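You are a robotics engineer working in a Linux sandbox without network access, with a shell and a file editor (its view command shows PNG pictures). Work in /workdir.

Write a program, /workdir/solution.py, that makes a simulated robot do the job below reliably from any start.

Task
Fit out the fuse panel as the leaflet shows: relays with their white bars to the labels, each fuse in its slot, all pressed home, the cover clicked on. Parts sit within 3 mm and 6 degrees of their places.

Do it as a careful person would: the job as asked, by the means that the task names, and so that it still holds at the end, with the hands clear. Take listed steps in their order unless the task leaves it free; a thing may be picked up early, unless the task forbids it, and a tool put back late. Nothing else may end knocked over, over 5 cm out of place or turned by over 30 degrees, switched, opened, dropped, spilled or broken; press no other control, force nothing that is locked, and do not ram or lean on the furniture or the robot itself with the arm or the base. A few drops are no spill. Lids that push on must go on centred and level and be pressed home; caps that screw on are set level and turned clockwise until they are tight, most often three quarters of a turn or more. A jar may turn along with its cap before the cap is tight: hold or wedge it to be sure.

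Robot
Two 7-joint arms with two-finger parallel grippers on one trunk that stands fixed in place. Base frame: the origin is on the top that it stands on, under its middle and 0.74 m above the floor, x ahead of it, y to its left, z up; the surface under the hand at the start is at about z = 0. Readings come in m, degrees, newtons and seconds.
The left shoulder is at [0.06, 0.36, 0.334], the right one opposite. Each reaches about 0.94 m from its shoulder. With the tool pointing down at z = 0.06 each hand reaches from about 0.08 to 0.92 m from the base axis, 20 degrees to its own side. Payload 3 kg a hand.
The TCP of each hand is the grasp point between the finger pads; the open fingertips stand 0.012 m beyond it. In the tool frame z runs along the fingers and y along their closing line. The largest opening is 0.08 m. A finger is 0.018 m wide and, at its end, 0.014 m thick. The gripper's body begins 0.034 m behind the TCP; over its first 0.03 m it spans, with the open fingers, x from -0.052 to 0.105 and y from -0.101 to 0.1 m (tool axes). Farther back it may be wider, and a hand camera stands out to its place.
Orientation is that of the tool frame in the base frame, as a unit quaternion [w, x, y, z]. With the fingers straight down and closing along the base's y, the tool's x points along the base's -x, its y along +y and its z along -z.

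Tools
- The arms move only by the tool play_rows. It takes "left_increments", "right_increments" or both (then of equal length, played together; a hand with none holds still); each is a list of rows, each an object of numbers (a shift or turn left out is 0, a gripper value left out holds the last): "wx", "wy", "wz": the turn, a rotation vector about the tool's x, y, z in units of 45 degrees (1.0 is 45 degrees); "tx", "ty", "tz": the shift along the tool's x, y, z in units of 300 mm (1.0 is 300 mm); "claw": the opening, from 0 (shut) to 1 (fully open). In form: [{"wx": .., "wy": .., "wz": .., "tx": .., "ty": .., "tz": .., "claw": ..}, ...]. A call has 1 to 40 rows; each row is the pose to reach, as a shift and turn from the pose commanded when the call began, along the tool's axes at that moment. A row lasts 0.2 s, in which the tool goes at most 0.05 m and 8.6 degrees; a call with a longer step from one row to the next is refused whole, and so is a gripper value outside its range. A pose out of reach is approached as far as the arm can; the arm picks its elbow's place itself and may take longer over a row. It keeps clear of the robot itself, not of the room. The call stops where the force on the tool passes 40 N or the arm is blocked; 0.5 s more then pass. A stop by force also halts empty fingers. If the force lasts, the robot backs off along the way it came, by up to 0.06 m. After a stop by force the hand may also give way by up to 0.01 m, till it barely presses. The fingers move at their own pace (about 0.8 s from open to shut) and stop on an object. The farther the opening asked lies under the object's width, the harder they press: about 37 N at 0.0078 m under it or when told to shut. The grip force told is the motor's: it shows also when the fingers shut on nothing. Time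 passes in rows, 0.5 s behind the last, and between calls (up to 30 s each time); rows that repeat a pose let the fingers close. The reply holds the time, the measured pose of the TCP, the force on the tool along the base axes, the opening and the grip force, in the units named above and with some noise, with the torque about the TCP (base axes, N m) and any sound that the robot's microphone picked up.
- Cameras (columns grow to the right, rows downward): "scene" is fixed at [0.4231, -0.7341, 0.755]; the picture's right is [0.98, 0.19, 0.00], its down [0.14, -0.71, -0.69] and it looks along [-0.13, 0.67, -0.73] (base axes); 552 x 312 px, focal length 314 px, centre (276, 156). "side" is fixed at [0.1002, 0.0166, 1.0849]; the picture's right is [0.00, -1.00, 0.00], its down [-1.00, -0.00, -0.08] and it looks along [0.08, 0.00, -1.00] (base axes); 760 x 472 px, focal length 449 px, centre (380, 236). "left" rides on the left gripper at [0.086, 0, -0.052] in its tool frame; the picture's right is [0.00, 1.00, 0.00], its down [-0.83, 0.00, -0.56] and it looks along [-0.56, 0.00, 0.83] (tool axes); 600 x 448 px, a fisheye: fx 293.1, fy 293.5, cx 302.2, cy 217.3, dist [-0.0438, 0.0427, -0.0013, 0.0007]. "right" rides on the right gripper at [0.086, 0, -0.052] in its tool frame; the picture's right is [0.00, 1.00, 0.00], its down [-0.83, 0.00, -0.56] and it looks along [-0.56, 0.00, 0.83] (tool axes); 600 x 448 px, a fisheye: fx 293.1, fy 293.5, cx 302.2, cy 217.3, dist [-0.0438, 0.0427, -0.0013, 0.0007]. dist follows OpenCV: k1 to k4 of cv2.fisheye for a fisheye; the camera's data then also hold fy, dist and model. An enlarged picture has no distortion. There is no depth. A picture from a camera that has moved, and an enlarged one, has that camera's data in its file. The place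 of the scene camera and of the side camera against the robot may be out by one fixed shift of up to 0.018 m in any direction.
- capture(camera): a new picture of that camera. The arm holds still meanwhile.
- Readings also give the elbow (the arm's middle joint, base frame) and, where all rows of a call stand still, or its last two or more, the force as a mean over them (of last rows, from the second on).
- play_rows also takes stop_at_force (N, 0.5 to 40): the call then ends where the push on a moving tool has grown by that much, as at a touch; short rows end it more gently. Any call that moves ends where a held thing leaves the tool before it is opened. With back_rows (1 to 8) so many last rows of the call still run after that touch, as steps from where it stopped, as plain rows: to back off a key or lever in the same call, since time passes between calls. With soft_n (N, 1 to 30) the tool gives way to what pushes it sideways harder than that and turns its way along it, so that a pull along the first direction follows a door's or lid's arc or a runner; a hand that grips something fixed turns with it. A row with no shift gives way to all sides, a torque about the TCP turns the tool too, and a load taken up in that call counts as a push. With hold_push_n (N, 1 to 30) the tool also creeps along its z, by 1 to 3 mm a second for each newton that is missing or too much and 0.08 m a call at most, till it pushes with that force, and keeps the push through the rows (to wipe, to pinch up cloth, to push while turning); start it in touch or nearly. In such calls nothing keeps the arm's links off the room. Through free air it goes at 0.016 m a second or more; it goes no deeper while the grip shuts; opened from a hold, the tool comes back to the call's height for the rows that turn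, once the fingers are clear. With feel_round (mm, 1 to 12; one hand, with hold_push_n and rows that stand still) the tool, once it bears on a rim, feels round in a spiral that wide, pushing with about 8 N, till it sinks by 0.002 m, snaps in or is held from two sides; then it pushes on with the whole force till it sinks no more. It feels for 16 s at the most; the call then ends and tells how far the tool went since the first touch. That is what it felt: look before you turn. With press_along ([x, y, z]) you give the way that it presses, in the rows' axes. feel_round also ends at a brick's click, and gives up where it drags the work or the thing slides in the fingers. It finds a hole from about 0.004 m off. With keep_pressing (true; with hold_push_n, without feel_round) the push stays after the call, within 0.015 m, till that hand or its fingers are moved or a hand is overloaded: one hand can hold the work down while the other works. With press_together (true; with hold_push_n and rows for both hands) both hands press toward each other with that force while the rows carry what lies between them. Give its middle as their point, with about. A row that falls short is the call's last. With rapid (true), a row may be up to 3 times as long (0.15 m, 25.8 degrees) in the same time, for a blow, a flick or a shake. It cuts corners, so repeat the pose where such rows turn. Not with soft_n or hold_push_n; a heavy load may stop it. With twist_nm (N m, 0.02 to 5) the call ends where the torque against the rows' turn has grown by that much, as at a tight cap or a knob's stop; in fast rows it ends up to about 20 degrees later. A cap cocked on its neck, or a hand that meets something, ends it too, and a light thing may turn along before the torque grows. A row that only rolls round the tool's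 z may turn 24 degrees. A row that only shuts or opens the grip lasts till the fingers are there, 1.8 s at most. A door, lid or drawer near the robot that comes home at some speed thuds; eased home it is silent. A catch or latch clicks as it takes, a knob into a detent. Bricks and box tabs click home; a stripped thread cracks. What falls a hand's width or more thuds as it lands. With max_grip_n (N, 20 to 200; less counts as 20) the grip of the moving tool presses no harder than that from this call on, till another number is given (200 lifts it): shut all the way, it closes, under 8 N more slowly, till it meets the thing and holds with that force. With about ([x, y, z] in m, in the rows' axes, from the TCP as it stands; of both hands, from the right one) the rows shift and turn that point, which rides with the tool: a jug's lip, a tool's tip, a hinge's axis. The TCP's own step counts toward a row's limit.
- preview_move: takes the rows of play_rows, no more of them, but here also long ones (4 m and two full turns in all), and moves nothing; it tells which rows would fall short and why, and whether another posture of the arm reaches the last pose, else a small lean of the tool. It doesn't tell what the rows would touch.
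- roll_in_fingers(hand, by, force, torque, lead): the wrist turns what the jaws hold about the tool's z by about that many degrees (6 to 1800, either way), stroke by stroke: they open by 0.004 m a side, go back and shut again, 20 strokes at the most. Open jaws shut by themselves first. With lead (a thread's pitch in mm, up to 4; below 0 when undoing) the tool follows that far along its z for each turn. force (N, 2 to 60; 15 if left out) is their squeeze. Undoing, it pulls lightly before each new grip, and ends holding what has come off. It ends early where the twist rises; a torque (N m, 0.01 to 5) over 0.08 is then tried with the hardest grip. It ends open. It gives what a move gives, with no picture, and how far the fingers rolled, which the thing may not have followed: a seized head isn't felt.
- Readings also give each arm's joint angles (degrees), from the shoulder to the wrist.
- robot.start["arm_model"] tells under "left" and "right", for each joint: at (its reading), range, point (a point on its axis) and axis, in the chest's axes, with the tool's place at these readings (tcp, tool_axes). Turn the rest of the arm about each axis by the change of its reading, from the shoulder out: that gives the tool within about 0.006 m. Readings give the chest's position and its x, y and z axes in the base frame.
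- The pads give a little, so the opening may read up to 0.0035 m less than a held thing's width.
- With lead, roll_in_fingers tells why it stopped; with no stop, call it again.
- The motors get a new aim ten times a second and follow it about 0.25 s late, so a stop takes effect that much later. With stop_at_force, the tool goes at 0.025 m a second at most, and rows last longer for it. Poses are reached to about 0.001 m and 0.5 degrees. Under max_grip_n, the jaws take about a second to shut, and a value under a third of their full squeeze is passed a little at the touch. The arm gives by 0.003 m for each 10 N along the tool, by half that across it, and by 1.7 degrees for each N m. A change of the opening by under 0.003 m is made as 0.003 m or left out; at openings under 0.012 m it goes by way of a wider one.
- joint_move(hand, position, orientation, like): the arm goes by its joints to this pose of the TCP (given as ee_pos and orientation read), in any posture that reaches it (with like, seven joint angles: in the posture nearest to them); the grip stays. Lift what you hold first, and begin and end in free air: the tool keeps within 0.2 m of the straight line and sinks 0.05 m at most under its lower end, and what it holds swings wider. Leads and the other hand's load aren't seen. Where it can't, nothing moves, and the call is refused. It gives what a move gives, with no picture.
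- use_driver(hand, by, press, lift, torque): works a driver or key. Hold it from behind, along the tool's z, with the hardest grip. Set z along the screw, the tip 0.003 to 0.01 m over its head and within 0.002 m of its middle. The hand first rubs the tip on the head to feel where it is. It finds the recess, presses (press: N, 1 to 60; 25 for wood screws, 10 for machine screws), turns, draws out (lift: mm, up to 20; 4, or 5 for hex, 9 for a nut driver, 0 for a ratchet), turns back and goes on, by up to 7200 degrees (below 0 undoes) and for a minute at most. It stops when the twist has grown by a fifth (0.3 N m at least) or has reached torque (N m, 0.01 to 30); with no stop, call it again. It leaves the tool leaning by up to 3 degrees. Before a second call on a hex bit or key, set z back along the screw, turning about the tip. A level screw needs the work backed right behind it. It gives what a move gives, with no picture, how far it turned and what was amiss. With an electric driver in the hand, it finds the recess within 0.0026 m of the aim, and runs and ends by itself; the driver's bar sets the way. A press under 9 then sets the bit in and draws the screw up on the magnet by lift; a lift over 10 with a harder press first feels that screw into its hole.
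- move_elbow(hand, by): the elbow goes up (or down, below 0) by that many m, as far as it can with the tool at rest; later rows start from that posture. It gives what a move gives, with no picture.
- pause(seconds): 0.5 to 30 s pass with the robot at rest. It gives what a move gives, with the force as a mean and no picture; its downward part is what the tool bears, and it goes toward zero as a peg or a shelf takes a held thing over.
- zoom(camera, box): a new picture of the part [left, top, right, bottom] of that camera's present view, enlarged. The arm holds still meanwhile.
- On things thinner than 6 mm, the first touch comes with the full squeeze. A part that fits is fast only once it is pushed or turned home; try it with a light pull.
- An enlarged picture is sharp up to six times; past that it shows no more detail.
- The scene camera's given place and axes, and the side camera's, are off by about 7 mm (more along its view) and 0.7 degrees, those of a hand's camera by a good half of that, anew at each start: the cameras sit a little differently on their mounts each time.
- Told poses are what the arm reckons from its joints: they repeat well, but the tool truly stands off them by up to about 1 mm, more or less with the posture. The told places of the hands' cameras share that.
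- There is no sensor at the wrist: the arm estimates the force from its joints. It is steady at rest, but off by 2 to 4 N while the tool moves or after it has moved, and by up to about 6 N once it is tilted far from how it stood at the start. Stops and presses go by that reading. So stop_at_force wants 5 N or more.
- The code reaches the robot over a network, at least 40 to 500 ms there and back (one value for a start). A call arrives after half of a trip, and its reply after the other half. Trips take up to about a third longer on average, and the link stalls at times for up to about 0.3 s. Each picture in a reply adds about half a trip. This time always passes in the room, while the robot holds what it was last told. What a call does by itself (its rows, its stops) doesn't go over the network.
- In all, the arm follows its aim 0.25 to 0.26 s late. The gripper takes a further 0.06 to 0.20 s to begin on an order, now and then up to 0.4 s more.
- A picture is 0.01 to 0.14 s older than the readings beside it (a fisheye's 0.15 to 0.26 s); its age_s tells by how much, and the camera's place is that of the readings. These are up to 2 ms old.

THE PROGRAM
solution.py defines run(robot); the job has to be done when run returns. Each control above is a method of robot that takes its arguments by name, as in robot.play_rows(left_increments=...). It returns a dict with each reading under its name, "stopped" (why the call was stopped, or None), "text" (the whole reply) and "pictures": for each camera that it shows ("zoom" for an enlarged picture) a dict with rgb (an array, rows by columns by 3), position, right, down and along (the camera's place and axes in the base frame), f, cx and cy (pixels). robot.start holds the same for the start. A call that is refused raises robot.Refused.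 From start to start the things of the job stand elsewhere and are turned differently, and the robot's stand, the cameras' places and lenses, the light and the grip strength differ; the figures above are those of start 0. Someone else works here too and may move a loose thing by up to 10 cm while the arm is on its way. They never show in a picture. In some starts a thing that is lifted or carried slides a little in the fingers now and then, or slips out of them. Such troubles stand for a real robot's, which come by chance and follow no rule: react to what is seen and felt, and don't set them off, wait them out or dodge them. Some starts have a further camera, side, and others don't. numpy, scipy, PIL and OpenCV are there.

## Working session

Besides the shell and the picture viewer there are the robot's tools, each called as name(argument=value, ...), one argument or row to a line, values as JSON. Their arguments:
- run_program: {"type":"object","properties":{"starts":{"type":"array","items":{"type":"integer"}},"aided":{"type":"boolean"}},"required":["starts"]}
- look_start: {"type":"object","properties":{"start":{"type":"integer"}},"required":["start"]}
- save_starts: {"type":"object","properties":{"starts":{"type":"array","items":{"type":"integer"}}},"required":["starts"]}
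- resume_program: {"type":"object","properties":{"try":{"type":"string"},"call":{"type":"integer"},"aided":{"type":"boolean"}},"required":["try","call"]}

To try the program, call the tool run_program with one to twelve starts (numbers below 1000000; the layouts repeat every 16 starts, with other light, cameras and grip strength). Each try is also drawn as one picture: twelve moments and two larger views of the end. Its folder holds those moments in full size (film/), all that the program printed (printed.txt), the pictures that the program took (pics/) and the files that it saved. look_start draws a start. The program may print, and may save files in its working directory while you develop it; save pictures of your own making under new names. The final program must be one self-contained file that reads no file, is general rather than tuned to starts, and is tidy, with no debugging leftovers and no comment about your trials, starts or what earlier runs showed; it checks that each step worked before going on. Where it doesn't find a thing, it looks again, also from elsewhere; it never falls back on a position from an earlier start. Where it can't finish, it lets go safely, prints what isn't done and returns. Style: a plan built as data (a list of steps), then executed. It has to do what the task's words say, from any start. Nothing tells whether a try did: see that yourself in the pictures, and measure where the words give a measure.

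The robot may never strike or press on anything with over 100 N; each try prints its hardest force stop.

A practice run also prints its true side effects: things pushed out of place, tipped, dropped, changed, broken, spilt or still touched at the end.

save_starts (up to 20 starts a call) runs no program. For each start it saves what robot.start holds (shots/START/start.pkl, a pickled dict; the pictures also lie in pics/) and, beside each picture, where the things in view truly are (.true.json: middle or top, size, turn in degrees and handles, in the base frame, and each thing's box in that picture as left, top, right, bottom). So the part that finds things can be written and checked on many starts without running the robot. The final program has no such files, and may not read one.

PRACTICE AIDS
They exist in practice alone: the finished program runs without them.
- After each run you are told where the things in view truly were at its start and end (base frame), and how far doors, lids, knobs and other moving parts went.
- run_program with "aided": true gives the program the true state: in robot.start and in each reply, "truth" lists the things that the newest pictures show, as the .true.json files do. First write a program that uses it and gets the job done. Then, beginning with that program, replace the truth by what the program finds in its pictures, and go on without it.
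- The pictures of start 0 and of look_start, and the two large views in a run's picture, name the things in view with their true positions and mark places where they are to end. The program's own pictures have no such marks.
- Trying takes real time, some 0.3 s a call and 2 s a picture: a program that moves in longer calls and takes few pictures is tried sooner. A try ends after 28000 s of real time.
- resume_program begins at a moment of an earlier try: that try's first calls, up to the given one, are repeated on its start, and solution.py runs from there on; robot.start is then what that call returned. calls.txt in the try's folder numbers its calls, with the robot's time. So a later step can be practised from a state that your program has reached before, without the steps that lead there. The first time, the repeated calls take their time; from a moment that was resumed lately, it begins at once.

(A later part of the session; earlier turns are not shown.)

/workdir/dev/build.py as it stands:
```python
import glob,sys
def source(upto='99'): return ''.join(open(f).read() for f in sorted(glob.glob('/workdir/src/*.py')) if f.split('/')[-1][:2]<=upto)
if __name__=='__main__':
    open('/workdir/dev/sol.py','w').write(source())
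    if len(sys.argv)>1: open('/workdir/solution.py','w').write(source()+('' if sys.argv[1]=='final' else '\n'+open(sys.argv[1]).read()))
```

```bash
cd /workdir && cat src/00_head* src/10_geom* src/20_robot*
```

```text
"""Fit out the fuse panel: three relays, eight fuses, then the cover.

The parts lie on their sides. One hand picks a part up across its width and
passes it to the other, which takes it by the head and presses it home. A part
that lies badly for this is first laid on the wooden holder. Everything is found
with the hand cameras, which are calibrated on the panel's slots.
"""
import colorsys
import itertools
from collections import Counter, namedtuple

import cv2
import numpy as np
from scipy import ndimage
from scipy.optimize import least_squares
from scipy.spatial.transform import Rotation

MM = 0.001
HANDS = ("left", "right")
OTHER = {"left": "right", "right": "left"}
SIDE = {"left": 1, "right": -1}


class Trouble(Exception):
    """A step did not work out."""


class Refusal(Trouble):
    """The robot would not carry out a call."""


# ---------------------------------------------------------------- poses and boxes

def shift(x=0.0, y=0.0, z=0.0):
    T = np.eye(4)
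    T[:3, 3] = x, y, z
    return T


def turn(axis, degrees):
    T = np.eye(4)
    T[:3, :3] = Rotation.from_euler(axis, degrees, degrees=True).as_matrix()
    return T


def twist(v):
    """The pose for a shift v[:3] (m) and a rotation vector v[3:] (rad)."""
    T = shift(*v[:3])
    T[:3, :3] = Rotation.from_rotvec(v[3:]).as_matrix()
    return T


def untwist(T):
    return np.r_[T[:3, 3], Rotation.from_matrix(T[:3, :3]).as_rotvec()]


def inv(T):
    return np.linalg.inv(T)


def apply(T, points):
    return np.asarray(points, float) @ np.swapaxes(T[..., :3, :3], -1, -2) + (
        T[:3, 3] if T.ndim == 2 else T[..., None, :3, 3])


def norm(v):
    return np.linalg.norm(v, axis=-1)


def heading(v):
    return np.degrees(np.arctan2(v[1], v[0]))


def raised(T, height):
    return shift(z=height) @ T


def backed(tool, distance):
    return tool @ shift(z=-distance)


def rotation_of(T):
    return shift(*-T[:3, 3]) @ T


def spun(T, degrees, axis="z"):
    """The pose turned about an axis of the outer frame through its own origin."""
    return shift(*T[:3, 3]) @ turn(axis, degrees) @ rotation_of(T)


def tipped(T, angles):
    """The pose tipped by each of these angles toward every side."""
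    return [spun(spun(spun(T, -yaw), angle, "x"), yaw) for angle in angles for yaw in range(0, 360, 45)]


def alike(a, b, distance, degrees):
    way = untwist(inv(a) @ b)
    return norm(way[:3]) < distance and np.degrees(norm(way[3:])) < degrees


def levelled(T, z):
    return shift(*T[:2, 3], z) @ turn("z", heading(T[:3, 0]))


def tool_down(place, yaw, tilt=0.0):
    """Fingers down, the camera's side (tool x) toward yaw; a positive tilt raises the camera."""
    return shift(*place) @ turn("z", yaw) @ turn("x", 180) @ turn("y", tilt)


def box(x, y, z, T=np.eye(4)):
    """A box from its three ranges (mm) in frame T, as (pose of its middle, half sizes)."""
    ends = np.array([x, y, z], float) * MM
    return T @ shift(*ends.mean(1)), (ends[:, 1] - ends[:, 0]) / 2


def placed(T, boxes):
    return [(T @ middle, half) for middle, half in boxes]


def grown(boxes, margin):
    return [(middle, half + margin) for middle, half in boxes]


def corners(one_box):
    middle, half = one_box
    return apply(middle, np.array(list(itertools.product((-1, 1), repeat=3))) * half)


def distance_to(boxes, points):
    """Signed distance of each point to the nearest box."""
    best = np.full(points.shape[:-1], np.inf)
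    for middle, half in boxes:
        over = np.abs((points - middle[:3, 3]) @ middle[:3, :3]) - half
        best = np.minimum(best, norm(np.maximum(over, 0)) + np.minimum(over.max(-1), 0))
    return best


def near(boxes, points, reach):
    return [b for b in boxes if distance_to([b], points).min() < reach]


def hidden(boxes, eye, points):
    """Which points have a box between them and the eye."""
    out = np.zeros(len(points), bool)
    for middle, half in boxes:
        start = (eye - middle[:3, 3]) @ middle[:3, :3]
        way = (points - eye) @ middle[:3, :3] + 1e-12
        a, b = (-half - start) / way, (half - start) / way
        enter, leave = np.minimum(a, b).max(1), np.maximum(a, b).min(1)
        out |= (enter < leave) & (leave > 0) & (enter < 1)
    return out


# ---------------------------------------------------------------- the robot's shape

FINGERTIP = 12 * MM
PAD_HALF = 8.75 * MM
FULL_OPENING = 80 * MM
CAMERA_MOUNT = shift(0.086, 0, -0.052) @ turn("y", -34.2) @ turn("z", 90)
ROBOT_POST = [box((-52, 52), (-52, 52), (0, 48)), box((-130, 72), (-30, 30), (40, 106)),
              box((-25, 25), (-25, 25), (0, 900), shift(z=0.1) @ turn("y", -12))]
FOOT_PLACES = np.array([(0.06, 0.36), (0.06, -0.36)])
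ARM_FEET = [box((back, front), (-wide, wide), (0, high), shift(*place)) for place in FOOT_PLACES
            for back, front, wide, high in ((-150, 25, 94, 75), (0, 54, 62, 60), (0, 72, 36, 50),
                                            (-100, 28, 62, 280), (0, 48, 48, 280), (0, 62, 30, 280))]
SHOULDER, UPPER_ARM, ELBOW, WRIST, PALM = 2, 4, 6, 10, 13


def hand_boxes(opening):
    """The fingers and the palm in the tool frame."""
    boxes = [box((-21, 21), (-101, 101), (-100, -34))]
    for side in (0, 180):
        finger = turn("z", side) @ shift(y=opening / 2)
        boxes += [box((-9, 9), (0, 14.5), (-5.5, 12), finger), box((-10, 10), (9, 21), (-15, -5), finger),
                  box((-11, 11), (11, 26), (-34, -15), finger)]
    return boxes


def finger_points(opening):
    """Points on the skin of both fingers in the tool frame."""
    rings = [(12, 0, 14.5), (4, 0, 14.5), (-5, 0, 21), (-14, 12, 21), (-23, 11, 26), (-33, 11, 26)]
    points = np.array([(x, y + opening / 2 / MM, z) for z, inner, outer in rings
                       for x in np.linspace(-8.75, 8.75, 5) for y in np.linspace(inner, outer, 4)
                       if abs(x) == 8.75 or y in (inner, outer)]) * MM
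    return np.vstack([points, points * [1, -1, 1]])


PALM_BALLS = np.array(
    [(x, y, -46, 14) for x in (-9, 9) for y in np.linspace(-89, 89, 13)]
    + [(0, y, z, 26) for z in (-66, -86) for y in np.linspace(-78, 78, 7)]
    + [(-43, y, z, 14) for y in (-8, 8) for z in (-53, -73)]
    + [(93, 0, -63, 21), (70, 0, -75, 12), (50, 0, -83, 12), (0, 0, -130, 50), (0, 0, -165, 55)]) * MM


class Arm:
    """Kinematics of one arm; joint angles are in radians, one posture a row."""

    def __init__(self, model, chest):
        self.at = np.radians(model["at"])
        self.low, self.high = np.radians(model["range"]).T
        self.points = np.array(model["point"]) + chest
        self.axes = np.array(model["axis"]) / norm(np.array(model["axis"]))[:, None]
        self.tool = shift(*(np.array(model["tcp"]) + chest))
        self.tool[:3, :3] = Rotation.from_matrix(np.array(model["tool_axes"]).T).as_matrix()
        likely = np.radians([(-70, 80), (-70, 50), (-70, 90), (80, 165), (-90, 90), (10, 100), (-200, 110)])
        cramped = np.radians([(-80, 80), (-20, 30), (-90, 90), (150, 170), (-150, 150), (-25, 20), (-200, 110)])
        self.seeds = np.vstack([np.random.default_rng(0).uniform(*r.T, (48, 7)) for r in (likely, cramped)])

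    def chain(self, q):
        """Points and axes of the joints, and the tool's pose."""
        T = np.tile(np.eye(4), (len(q), 1, 1))
        points, axes = [], []
        for k in range(7):
            points.append(T[:, :3, :3] @ self.points[k] + T[:, :3, 3])
            axes.append(T[:, :3, :3] @ self.axes[k])
            step = np.tile(np.eye(4), (len(q), 1, 1))
            step[:, :3, :3] = Rotation.from_rotvec(np.outer(q[:, k] - self.at[k], self.axes[k])).as_matrix()
            step[:, :3, 3] = self.points[k] - step[:, :3, :3] @ self.points[k]
            T = T @ step
        return np.stack(points, 1), np.stack(axes, 1), T @ self.tool

    def solve(self, goal, q, rounds=40):
        """Postures near q that put the tool at goal, and which of them do."""
        spare = np.radians(2)
        for _ in range(rounds):
            points, axes, T = self.chain(q)
            wrong = Rotation.from_matrix(goal[:3, :3] @ np.swapaxes(T[:, :3, :3], 1, 2)).as_rotvec()
            error = np.c_[goal[:3, 3] - T[:, :3, 3], 0.3 * wrong]
            if norm(error).max() < 0.2 * MM:
                break
            J = np.concatenate([np.cross(axes, T[:, None, :3, 3] - points), 0.3 * axes], 2)
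            ease = np.clip(np.minimum(q - self.low, self.high - q) / 0.5, 0.05, 1)[:, :, None]
            damped = np.swapaxes(J, 1, 2) @ (ease * J) + 2e-4 * np.eye(6)
            step = (ease * J @ np.linalg.solve(damped, error[:, :, None]))[:, :, 0]
            step /= np.maximum(1, np.abs(step).max(1, keepdims=True) / 0.5)
            q = np.clip(q + step, self.low + spare, self.high - spare)
        return q, norm(error) < 1 * MM

    def strain(self, q):
        """A cost that grows near the ends of the joints' ranges, and as the elbow stretches."""
        room = np.degrees(np.minimum(q - self.low, self.high - q))
        ends = np.maximum(0, 1 - room / [25, 25, 25, 14, 25, 25, 30]) ** 2 + np.maximum(0, 2 - room / 3.5)
        return ends.sum(-1) + np.maximum(0, 2 - np.degrees(q[..., 3]) / 25) ** 2 * 3

    def balls(self, q):
        """Balls (x, y, z, radius) round the links from the foot on, and the tool's pose."""
        points, axes, T = self.chain(q)
        shoulder, upper, elbow, wrist = points[:, 1], points[:, 2], points[:, 3], points[:, 4]
        fore = wrist + axes[:, 4] * ((elbow - wrist) * axes[:, 4]).sum(1, keepdims=True)
        head = apply(T, [(0, 0, -0.207), (0, 0, -0.25)])
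        chain = [(shoulder * [1, 1, h], 0.057) for h in (0.4, 0.7)]
        chain += [(shoulder + axes[:, 1] * side * 0.06, 0.07) for side in (1, -1)]
        chain += [(shoulder + (upper - shoulder) * a, 0.07) for a in (0.35, 0.7)] + [(elbow, 0.1)]
        chain += [(fore + (wrist - fore) * a, 0.07) for a in (0.15, 0.45, 0.72)]
        chain += [(wrist, 0.085), (head[:, 0], 0.055), (head[:, 1], 0.05)]
        return np.stack([np.c_[middle, np.full(len(q), r)] for middle, r in chain], 1), T


def box_gap(boxes, balls):
    """The least gap between the boxes and a set of balls, for each posture."""
    return (distance_to(boxes, balls[..., :3]) - balls[..., 3]).min(1)


def foot_gap(middles, radii):
    """How far a hand's balls keep outside the ring round either arm's foot that the robot won't let them enter."""
    gaps = norm(middles[..., None, :2] - FOOT_PLACES).min(-1) - radii - 0.102
    return (gaps + np.maximum(middles[..., 2] - 0.2, 0)).min(1)


def ball_gap(a, b):
    """The least gap between two sets of balls, for each posture."""
    return (norm(a[:, :, None, :3] - b[:, None, :, :3]) - a[:, :, None, 3] - b[:, None, :, 3]).min((1, 2))
```

```bash
cd /workdir && python3 dev/build.py && cat dev/fake.py && (OMP_NUM_THREADS=1 nohup python3 dev/fake.py "[0,1,2,3,4,5,6]" > v/fakeA.txt 2>&1 &) ; (cd /workdir && OMP_NUM_THREADS=1 nohup python3 dev/fake.py "[7,8,9,10,11,13,14,15]" > v/fakeB.txt 2>&1 &)
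```

```text
"""Kinematic stand-in: runs the job's planning on a layout's true poses."""
import sys,pickle,time,traceback; sys.path.insert(0,'/workdir/dev')
import numpy as np, sol as S
from world import world
from layouts import layout
from scipy.spatial.transform import Rotation
MM=0.001
class Refused(Exception): pass
class Fake:
    Refused=Refused
    def __init__(s,i):
        s.start=pickle.load(open(f'/workdir/shots/{i}/start.pkl','rb')); chest=np.array(s.start['chest position'])
        s.arm={h:S.Arm(s.start['arm_model'][h],chest) for h in S.HANDS}
        s.q={h:np.radians(s.start[h+'_joint angles']) for h in S.HANDS}; s.open={h:0.08 for h in S.HANDS}
        s.T={h:s.arm[h].chain(s.q[h][None])[2][0] for h in S.HANDS}; s.n=0; s.nj=0; s.short=0
    def reply(s,text=''):
        r={'stopped':None,'text':text}; s.n+=1
        for h in S.HANDS:
            r[h+'_ee_pos']=s.T[h][:3,3].tolist(); r[h+'_orientation']=np.roll(Rotation.from_matrix(s.T[h][:3,:3]).as_quat(),1).tolist()
            r[h+'_joint angles']=np.degrees(s.q[h]).tolist(); r[h+'_opening']=s.open[h]; r[h+'_ft_force']=[0,0,0]
        return r
    def joint_move(s,hand,position,orientation,like):
        T=S.shift(*position); T[:3,:3]=Rotation.from_quat(np.roll(orientation,-1)).as_matrix(); s.T[hand]=T; s.q[hand]=np.radians(like); s.nj+=1; return s.reply()
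    def preview_move(s,**k): return s.reply('every row is in reach')
    def pause(s,**k): return s.reply()
    def play_rows(s,**k):
        for h in S.HANDS:
            rows=k.get(h+'_increments')
            if not rows: continue
            T0=s.T[h]; prev=np.zeros(6)
            for j,r in enumerate(rows):
                v=np.array([r[a] for a in('tx','ty','tz','wx','wy','wz')])*([0.3]*3+[np.pi/4]*3)
                assert S.norm(v[:3]-prev[:3])<0.05 and S.norm(v[3:]-prev[3:])<np.radians(8.6); prev=v
                if j%4==0 or j==len(rows)-1: q,ok=s.arm[h].solve(T0@S.twist(v),s.q[h][None],80); s.q[h]=q[0]
            if not ok[0]: s.short+=1; s.out.append('SHORT:%s:%s:%s'%(h,'>'.join(f.name for f in traceback.extract_stack()[-6:-4]),np.degrees(s.q[h]).round().astype(int).tolist()))
            s.T[h]=T0@S.twist(v)
            if 'claw' in r: s.open[h]=r['claw']*0.08 or s.width()
        return s.reply('snap')
def play(i,verbose=False):
    parts,fixed,full,P,H=world(i); L=layout(i); R=Fake(i); out=R.out=[]; J=[None]
    def DEBUG(tag,view,info,thing=None,*a):
        if tag=='step': J[0]=thing
        if tag in('restage','direct'): out.append(f"{'R' if tag=='restage' else ''}{info[0][4:7]}{info[0].split()[2][0]}{info[1][0].upper()}{info[2]:.1f}"+(f'@{info[3]:.0f}' if 'cov' in info[0] else f'({S.norm(info[3])*100:.0f}cm,vs{info[4] or 99:.1f}{"o" if info[5] else ""})' if 'DRA' in info[0] else ''))
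        if tag=='took' and J[0].hold.part.pinched: out.append('PINCH%s'%np.round(J[0].rig.pose(S.OTHER[J[0].hold.hand])[:3,0],1))
        if tag=='trouble':
            out.append('!!'+info); pickle.dump((R.q,R.T),open(f'/tmp/fake{i}.pkl','wb'))
            if verbose or sum(o.startswith('!!') for o in out)>4: raise SystemExit
    S.DEBUG=DEBUG
    R.width=lambda: 0.0175 if len(J[0].scene.seated)==11 else 0.0085 if J[0].hold and J[0].hold.part.pinched else 0.0283
    def survey(self):
        sc=self.scene; sc.panel=P; sc.holder=H; c=L['cover']; sc.cover=S.shift(*c['centre'][:2],0.043)@S.turn('z',c['yaw'])
        n=len(S.PANEL_BOXES)+len(S.HOLDER.boxes)+2; sc.surroundings=S.placed(S.shift(*P[:2,3]),S.ROOM_ROUND_PANEL)+fixed[n:n+2]; sc.loose=parts
        for kind,colour in sc.missing(): sc.loose.append(S.Part(kind,kind.resting(H[:3,3]+[0.15,0.16,0],0,kind.rests[0]),colour))
        for h in S.HANDS: self.rig.park(h)
    S.PLAN[1]=S.PLAN[1]._replace(action=survey)
    S.Rig.look=lambda *a:None
    S.Scene.look_again=lambda *a:True
    S.Scene.part_in_hand=lambda s,h,k,held:held
    S.Scene.part_on_offer=lambda s,h,k,pose:(pose,np.eye(4))
    S.Scene.slot_seen=lambda s,h,slot,c:s.panel@slot
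    S.Scene.height_in_slot=lambda *a:0
    S.Scene.cover_near=lambda s,v,T:T
    S.Scene.close_ups=lambda s,*a:iter([None])
    S.Scene.cover_over_panel=lambda s,h,held:(held,s.panel)
    if not hasattr(S.Job,'_let'):
        S.Job._let=S.Job.let_go
        def let(self): self.scene.last=self.rig.pose(self.hold.hand)@self.hold.pose; S.Job._let(self)
        S.Job.let_go=let
        S.Job._drag=S.Job.drag
        def drag(self,part,hand,tool,op,pull): self.scene.last=S.shift(*pull)@part.pose; S.Job._drag(self,part,hand,tool,op,pull)
        S.Job.drag=drag
    def identify(s,view,place,kinds,reach):
        T=s.last; k=kinds[0]; return S.Part(k,k.resting(T[:3,3],s.level_at(T[:3,3]),S.turn('z',S.heading(T[:3,2])-90)@k.rests[0]),None)
    S.Scene.identify=identify
    t0=time.time(); S.print=lambda *a:None
    try: S.run(R)
    except SystemExit: pass
    print(i,' '.join(out),'| calls',R.n,'jm',R.nj,'short',R.short,'%.0fs'%(time.time()-t0),flush=True)
    return J[0]
if __name__=='__main__':
    for i in eval(sys.argv[1]): play(i)
```

```bash
cd /workdir && cat src/30_see* src/35_things*
```

```text
# ---------------------------------------------------------------- fitting shapes to pictures

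class View:
    """A picture from a hand's camera; `camera` is the camera's pose in the base frame."""

    def __init__(self, data, camera):
        self.data, self.camera, self.rgb = data, camera, data["rgb"]
        self.known_slopes = {}

    @property
    def eye(self):
        return self.camera[:3, 3]

    def pixels(self, points):
        c, d = (np.asarray(points) - self.eye) @ self.camera[:3, :3], self.data
        if "dist" in d:
            off = np.hypot(c[..., 0], c[..., 1]) + 1e-12
            angle = np.arctan2(off, c[..., 2])
            scale = angle * np.polyval([*d["dist"][::-1], 1], angle ** 2) / off
        else:
            scale = 1 / np.maximum(c[..., 2], 1e-3)
        return c[..., :2] * scale[..., None] * [d["f"], d.get("fy", d["f"])] + [d["cx"] - 0.5, d["cy"] - 0.5]

    def shows(self, pixels, border=2):
        return ((pixels >= border) & (pixels < np.array(self.rgb.shape[1::-1]) - 1 - border)).all(-1)

    def scale(self, point):
        """Pixels to a metre at that point."""
        return self.data["f"] / norm(point - self.eye)

    def slopes(self, blur):
        """How each colour changes to the right and downward, against its level nearby."""
        if blur not in self.known_slopes:
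            image = cv2.GaussianBlur(self.rgb.astype(np.float32), (0, 0), blur)
            level = cv2.blur(image, (int(16 * blur) | 1,) * 2) + 25
            self.known_slopes[blur] = [cv2.Sobel(image, cv2.CV_32F, dx, 1 - dx, scale=blur / 8) / level
                                       for dx in (1, 0)]
        return self.known_slopes[blur]


def sample(image, pixels):
    """The image's values between its pixels."""
    flat = pixels.reshape(-1, 2).astype(np.float32)
    rows = np.resize(flat, (len(flat) // 1000 + 1, 1000, 2))
    values = cv2.remap(image, rows, None, cv2.INTER_LINEAR, borderMode=cv2.BORDER_REPLICATE)
    return values.reshape(-1, *image.shape[2:])[:len(flat)].reshape(*pixels.shape[:-1], *image.shape[2:])


class Shape:
    """A thing as boxes, with points along their edges and round the marks on their upper faces.

    A solid is (box, radius of its edges); a mark is (flat box, +1 if light or -1 if dark).
    """

    def __init__(self, solids, marks=(), step=2 * MM):
        self.boxes = [solid for solid, _ in solids]
        rows = []
        for (middle, half), radius, sign in [(*s, 0) for s in solids] + [(m, 0, sign) for m, sign in marks]:
            axes = middle[:3, :3].T
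            for (a, b, c), sb, sc in itertools.product(((0, 2, 1), (1, 2, 0), (2, 0, 1)), (1, -1), (1, -1)):
                if half[a] < 1 * MM or sign and sb < 0:
                    continue
                count = max(2, round(2 * half[a] / step))
                centre = middle[:3, 3] + axes[b] * sb * (half[b] - radius) + axes[c] * sc * (half[c] - radius)
                for share in (np.arange(count) + 0.5) / count * 2 - 1:
                    point = centre + axes[a] * share * (half[a] - radius - 0.4 * MM)
                    rows.append([point, axes[a], axes[b] * sb, axes[c] * sc, (radius, sign, 0)])
        self.points, self.along, self.face, self.other_face, extra = np.swapaxes(rows, 0, 1)
        self.radius, self.sign = extra[:, 0], extra[:, 1]

    def outline(self, view, T, blockers=()):
        """The edge points that show at pose T: places in the thing, pixels, normals and signs."""
        eye = apply(inv(T), view.eye)
        to_eye = eye - self.points
        a, b = (self.face * to_eye).sum(1), (self.other_face * to_eye).sum(1)
        rim = self.face * np.abs(b)[:, None] + self.other_face * np.abs(a)[:, None]
        out = np.where(((a > 0) & (b > 0))[:, None], self.face + self.other_face, rim + 1e-12)
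        out /= norm(out)[:, None]
        points = self.points + out * self.radius[:, None]
        keep = np.where(self.sign != 0, a, np.maximum(a, b)) > 0.02 * norm(to_eye)
        lifted = points + to_eye / norm(to_eye)[:, None] * (0.5 * MM + 1.5 * self.radius[:, None])
        keep &= ~hidden(grown(self.boxes, -0.05 * MM), eye, lifted + out * 0.45 * self.radius[:, None])
        keep &= ~hidden(blockers, view.eye, apply(T, lifted))
        points, along, outward = points[keep], self.along[keep], self.other_face[keep]
        pixels = view.pixels(apply(T, points))
        tangent = view.pixels(apply(T, points + along * MM)) - pixels
        normals = tangent[:, ::-1] * [1, -1] / (norm(tangent)[:, None] + 1e-9)
        normals *= np.sign(((view.pixels(apply(T, points + outward * MM)) - pixels) * normals).sum(1) + 1e-12)[:, None]
        seen = view.shows(pixels) & (norm(tangent) > 0.3 * view.scale(T[:3, 3]) * MM)
        return points[seen], pixels[seen], normals[seen], self.sign[keep][seen]


FAINT_EDGE = 0.035


def search(view, shape, poses, shifts, blockers=(), keep=3):
    """The best of the poses, each tried with every shift, as a list of (share of edges found, pose)."""
    step = norm(shifts[1] - shifts[0]) * view.scale(poses[0][:3, 3])
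    shrink = max(1, int(step / 2))
    dx, dy = view.slopes(round(max(1.3, step / 5), 1))
    maps = []
    for angle in np.arange(12) * np.pi / 12:
        across = norm(dx * np.float32(np.cos(angle)) + dy * np.float32(np.sin(angle)))
        along = norm(dy * np.float32(np.cos(angle)) - dx * np.float32(np.sin(angle)))
        strength = np.maximum(across - 1.5 * along - FAINT_EDGE / 4, 0) / (across + FAINT_EDGE)
        strength = cv2.dilate(strength, np.ones((2 * int(step / 2) + 1,) * 2, np.uint8))
        maps.append(cv2.GaussianBlur(strength, (0, 0), max(0.6, step / 2))[::shrink, ::shrink])
    maps = np.pad(maps, ((0, 0), (1, 1), (1, 1)))
    found = []
    for T in poses:
        _, pixels, normals, _ = shape.outline(view, T, blockers)
        if len(pixels) < 12:
            continue
        layer = np.round(np.arctan2(normals[:, 1], normals[:, 0]) / np.pi * 12).astype(int) % 12
        moved = pixels + (view.pixels(T[:3, 3] + shifts) - view.pixels(T[:3, 3]))[:, None]
        cells = np.clip(np.round(moved / shrink).astype(int) + 1, 0, np.array(maps.shape[:0:-1]) - 1)
        scores = maps[layer, cells[..., 1], cells[..., 0]].sum(1) / (len(pixels) + 8)
        found.append((scores.max(), shift(*shifts[scores.argmax()]) @ T))
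    best = []
    for score, T in sorted(found, key=lambda pair: -pair[0]):
        if len(best) < keep and all(norm(untwist(inv(T) @ other) * [1, 1, 1, 0.02, 0.02, 0.02]) > 5 * MM
                                    for _, other in best):
            best.append((score, T))
    return best


def refine(view, shape, T, spread, reach, blockers=()):
    """Pull the shape's edges onto those of the picture, from up to `reach` (m) away.

    `spread` is how far the pose may be off along and about the thing's own axes (m, degrees);
    None stands for a thing that rests on a level. Gives the share of edges found and the pose.
    """
    if spread is None:
        upright = np.abs(T[2, :3]) > 0.7
        spread = np.r_[np.where(upright, 0.7 * MM, 3 * MM), np.where(upright, 6, 1)]
    spread = np.r_[spread[:3], np.radians(spread[3:])]
    scale = view.scale(T[:3, 3])
    dx, dy = view.slopes(round(max(1.3, 0.14 * MM * scale), 1))
    finest = max(1.5, 0.25 * MM * scale)
    start, way, share = T, np.zeros(6), 0.0
    for width in np.geomspace(max(reach * scale, finest), finest, 7):
        points, pixels, normals, signs = shape.outline(view, T, blockers)
        if len(points) < 12:
            return 0.0, T
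        offsets = np.arange(-np.ceil(2 * width) - 1, np.ceil(2 * width) + 2)
        line = pixels[:, None] + normals[:, None] * offsets[:, None]
        gx, gy, n = sample(dx, line), sample(dy, line), normals[:, None, :, None]
        across, along = gx * n[:, :, 0] + gy * n[:, :, 1], gy * n[:, :, 0] - gx * n[:, :, 1]
        strength = np.where(signs[:, None] != 0, -signs[:, None] * across.sum(-1) / 3 ** 0.5, norm(across))
        before, middle, after = strength[:, :-2], strength[:, 1:-1], strength[:, 2:]
        clear = np.maximum(middle - 1.5 * norm(along)[:, 1:-1] - FAINT_EDGE / 4, 0) / (np.abs(middle) + FAINT_EDGE)
        merit = clear * (middle >= before) * (middle > after) * np.exp(-0.5 * (offsets[1:-1] / width) ** 2)
        at = (np.arange(len(points)), merit.argmax(1))
        bend = np.minimum(before[at] - 2 * middle[at] + after[at], -1e-9)
        wanted = (pixels * normals).sum(1) + offsets[1:-1][at[1]] + np.clip((before - after)[at] / bend / 2, -1, 1)
        weights = clear[at] * (merit[at] > 0)

        def misses(v):
            return (view.pixels(apply(start @ twist(v), points)) * normals).sum(1) - wanted

        for _ in range(3):
            miss = misses(way)
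            J = np.array([(misses(way + nudge) - miss) / 1e-5 for nudge in np.eye(6) * 1e-5]).T
            trust = weights / (1 + (miss / (0.5 * width)) ** 2) ** 2 / (1.5 * finest) ** 2
            way = way - np.linalg.solve(J.T @ (trust[:, None] * J) + np.diag(spread ** -2.0),
                                        J.T @ (trust * miss) + way / spread ** 2)
        T = start @ twist(way)
        share = (np.minimum(weights / 0.4, 1) * (np.abs(misses(way)) < 1.5 * finest)).sum() / (len(points) + 4)
    return share, T


def grid(reach, step, first=(1, 0, 0), second=(0, 1, 0)):
    """Shifts on a square grid along two directions."""
    steps = np.arange(-round(reach / step), round(reach / step) + 1) * step
    return (steps[:, None, None] * first + steps[None, :, None] * second).reshape(-1, 3)


def best_of(fits):
    return max(fits, key=lambda fit: fit[0])


def match(view, shape, poses, shifts, spread, blockers=()):
    """Search, then refine: the share of edges found and the pose of the best fit."""
    reach = 1.2 * norm(shifts[1] - shifts[0])
    fits = [refine(view, shape, T, spread, reach, blockers) for _, T in search(view, shape, poses, shifts, blockers)]
    return best_of(fits + [(0.0, poses[0])])


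def match_aloft(view, shape, poses, doubt, blockers, angle=2):
    """Match a thing that may be off by `doubt` (m) in any direction, also toward the camera."""
    right, down, _ = view.camera[:3, :3].T
    ray = poses[0][:3, 3] - view.eye
    poses = [shift(*ray / norm(ray) * depth) @ T for T in poses for depth in np.linspace(-doubt, doubt, 7)]
    return match(view, shape, poses, grid(doubt, doubt / 8, right, down), [8 * MM] * 3 + [angle] * 3, blockers)


# ---------------------------------------------------------------- the things of the job

PANEL_TOP = 33 * MM
FUSE_SLOTS = [shift(-22 * MM, (80.5 - 23 * k) * MM) for k in range(8)]
RELAY_SLOTS = [shift(31 * MM, (60 - 60 * k) * MM) for k in range(3)]


def flat(x, y, T=np.eye(4)):
    return box(x, y, (0, 0), T)


LABELS = ([(flat((-19.1, -15.9), (-14.1, 14.1), slot @ shift(z=0.5 * MM)), 1) for slot in RELAY_SLOTS]
          + [(flat((-54, -38), (-92, 92), shift(z=0.6 * MM)), 1)])
PANEL = Shape([], (
    [(flat((x - 4.85, x + 4.55), (-1.2, 1.2), slot), -1) for slot in FUSE_SLOTS for x in (-8.1, 8.1)]
    + [(flat((x - 4, x + 3.7), (y - 1.2, y + 1.2), slot), -1) for slot in RELAY_SLOTS
       for x, y in ((-8.4, 0), (0, 8.4), (0, -8.4))]
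    + [(flat((6.7, 9.05), (-3.85, 3.85), slot), -1) for slot in RELAY_SLOTS] + LABELS), 4 * MM)


def rod(a, b, radius, z):
    """A box round a level rod from a to b (mm)."""
    way = np.subtract(b, a)
    return box((0, norm(way)), (-radius, radius), z, shift(*np.multiply(a, MM)) @ turn("z", heading(way)))


CABLE = [(58, -55), (100, -57), (120, -72), (139, -100), (148, -150)]
PANEL_BOXES = ([box((-56, 56), (-98, 98), (-8, 0)), box((-60, 60), (-102, 102), (-33, -8)),
                box((-11, 11), (-126, 126), (-33, -28)), box((-7, 7), (-122, 122), (-33, -23)),
                box((132, 170), (-183, -148), (-33, -5)), box((170, 186), (-176, -156), (-33, -25))]
               + [rod(a, b, 10, (-33, -11)) for a, b in zip(CABLE, CABLE[1:])])
HOLDER_TOP = 18 * MM
HOLDER = Shape([(box((-93, 93), (-88, 88), (-18, 0)), 0.8 * MM)],
               [(flat((x - 12.5, x + 12.5), (y - 1.5, y + 1.5)), -1) for x in (-66, -4) for y in (-63, -21, 21, 63)]
               + [(flat((49.5, 74.5), (y - 10, y + 10)), -1) for y in (-60, 0, 60)], 4 * MM)
COVER_TOP, COVER_TRAVEL = 43 * MM, 8 * MM
COVER_SEAT = shift(z=COVER_TOP - COVER_TRAVEL)
HANDLE = box((-32, 32), (-9, 9), (0, 15.5))
COVER = Shape([(box((-101.8, 101.8), (-59.8, 59.8), (-2.95, -2.75)), 0), (HANDLE, 1.5 * MM)], step=3 * MM)
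COVER_BOXES = [box((-102, 102), (-60, 60), (-43, 0)), HANDLE]
TRAY_BOXES = [box((-66, 66), (-66, 66), (0, 38))]
LEAFLET_WIDTH, LEAFLET_LEAN = 415, 27
UNSEEN_ROOM = [box((0, 900), (-900, 900), (0, 130)), box((570, 900), (-900, 900), (0, 280)),
               box((690, 1200), (-1500, 1500), (0, 1200))]
ROOM_ROUND_PANEL = [box((415, 900), (-1500, 1500), (0, 1200)), box((220, 900), (-1500, -560), (0, 290)),
                    box((220, 900), (580, 1500), (0, 290))]


class Kind:
    """A fuse or a relay. Its frame is that of its slot, moved to the middle of its body.

    It fits its slot in any of its `turns`, is easily mistaken for its `rolls`, and may lie in any of its `rests`.
    """

    def __init__(self, name, body, radius, legs, marks, gap, turns, rolls, rests):
        self.name, self.half = name, np.array(body) * MM / 2
        self.seat = shift(z=self.half[2] + gap * MM)
        self.turns = [turn("z", degrees) for degrees in turns]
        self.rolls = [turn("z", degrees) for degrees in rolls]
        self.rests = [turn("x", about_x) @ turn("z", about_z) for about_x, about_z in rests]
        self.body, self.radius, self.marks = box(*np.outer(body, [-0.5, 0.5])), radius * MM, marks
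        self.legs = [box(*leg) for leg in legs]
        self.shape = Shape([(self.body, self.radius)] + [(leg, 0) for leg in self.legs], marks, 1.5 * MM)
        self.leg_room = box(*np.c_[np.min(legs, 0)[:, 0], np.max(legs, 0)[:, 1]])
        self.corners = np.vstack([corners(b) for b in self.shape.boxes])
        self.tips = np.array([0, 0, self.corners[:, 2].min()])
        self.travel = -apply(self.seat, self.tips)[2]

    def resting(self, place, level, R):
        """The pose, turned by R, in which it touches the level at that place."""
        return shift(*place[:2], level - apply(R, self.corners)[:, 2].min()) @ R

    def uprightness(self, T):
        """By how many degrees it is from lying on a side that it can be passed on from."""
        up = np.abs(T[2, :3])
        return np.degrees(np.arccos(min(1, up[1] if self is FUSE else up[:2].max())))


FUSE = Kind("fuse", (29, 9, 21), 0.85, [((x - 3.95, x + 3.95), (-0.4, 0.4), (-23, -10.5)) for x in (-8.15, 8.15)],
            marks=[], gap=0.3, turns=(0, 180), rolls=(0,), rests=[(-90, 0), (-90, 90), (180, 0)])
RELAY = Kind("relay", (27.8, 27.8, 25.2), 0.6,
             [((x - 3.15, x + 3.15), (y - 0.4, y + 0.4), (-24, -12.6)) for x, y in ((-8.4, 0), (0, 8.4), (0, -8.4))]
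             + [((7.6, 8.4), (-3.15, 3.15), (-24, -12.6))],
             marks=[(flat((-12.3, -8.3), (-11.9, 11.9), shift(z=12.7 * MM)), 1)], gap=1.1, turns=(0,),
             rolls=(0, 90, 180, 270), rests=[(-90, 0), (-90, 90), (-90, 180), (-90, 270), (180, 0), (0, 0)])

RELAY_COLOURS = ("grey", "grey", "brown")
FUSE_COLOURS = ("blue", "green", "yellow", "red", "orange", "yellow", "blue", "green")
# Each row is filled from its far end, so that no part is carried over its fitted neighbours.
FITTINGS = ([(RELAY, colour, slot) for colour, slot in zip(RELAY_COLOURS, RELAY_SLOTS)][::-1]
            + [(FUSE, colour, slot) for colour, slot in zip(FUSE_COLOURS, FUSE_SLOTS)][::-1])
WANTED = Counter((kind, colour) for kind, colour, _ in FITTINGS)
FULL_PANEL = Shape([(placed(slot @ kind.seat, [kind.body])[0], kind.radius) for kind, _, slot in FITTINGS],
                   LABELS + [(placed(slot @ kind.seat, [mark])[0], sign)
                             for kind, _, slot in FITTINGS for mark, sign in kind.marks], 3 * MM)


def find_panel(view, shape, T, doubt, blockers):
    """The share of edges found and the panel's pose as this picture has it, within `doubt` (m) of T."""
    poses = [T @ turn("z", yaw) for yaw in np.linspace(-1, 1, 5) * doubt / (6 * MM)]
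    return match_aloft(view, shape, poses, doubt, blockers)


HUES = {"red": (-20, 9), "orange": (13, 31), "yellow": (36, 66), "green": (105, 160), "blue": (200, 250)}


def colour_name(kind, rgb, is_side):
    """The name of a face's colour, or None. A side mirrors the table and so looks warmer."""
    if kind is RELAY:
        warmth = np.log((rgb[0] + 6) / (rgb[2] + 6)) - 0.3 * is_side
        return "brown" if warmth > 0.35 else "grey" if warmth < 0.13 and rgb[0] < 230 else None
    hue, saturation, _ = colorsys.rgb_to_hsv(*rgb)
    hue = (hue * 360 + 60) % 360 - 60
    return next((name for name, (low, high) in HUES.items() if low < hue < high and saturation > 0.45), None)


def colour_of(view, kind, T, blockers):
    """A part's colour by its upper face, or by a side where glare hides it; None if no face tells."""
    blurred, to_eye = cv2.blur(view.rgb, (5, 5)), view.eye - T[:3, 3]
    for axis, sign in sorted(itertools.product(range(3), (1, -1)), key=lambda face: -face[1] * T[2, face[0]]):
        points = apply(T, np.roll(np.insert(grid(0.8, 0.4)[:, :2], 0, sign, 1), axis, 1) * kind.half)
        points = points[~hidden([*blockers, *placed(T, kind.legs)], view.eye, points)]
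        if len(points) >= 8 and sign * T[:3, axis] @ to_eye > 0.25 * norm(to_eye):
            name = colour_name(kind, np.median(sample(blurred, view.pixels(points)), 0), sign * T[2, axis] < 0.6)
            if name is not None:
                return name
    return None


class Part:
    """A fuse or a relay, and where it was last seen. A `pinched` fuse goes to its slot held by its flat faces."""

    def __init__(self, kind, pose, colour):
        self.kind, self.pose, self.colour = kind, pose, colour
        self.setbacks, self.drags, self.pinched, self.home = Counter(), 0, False, False

    def __str__(self):
        return f"the {self.colour} {self.kind.name}"

    def boxes(self):
        return placed(self.pose, [self.kind.body, self.kind.leg_room])
```

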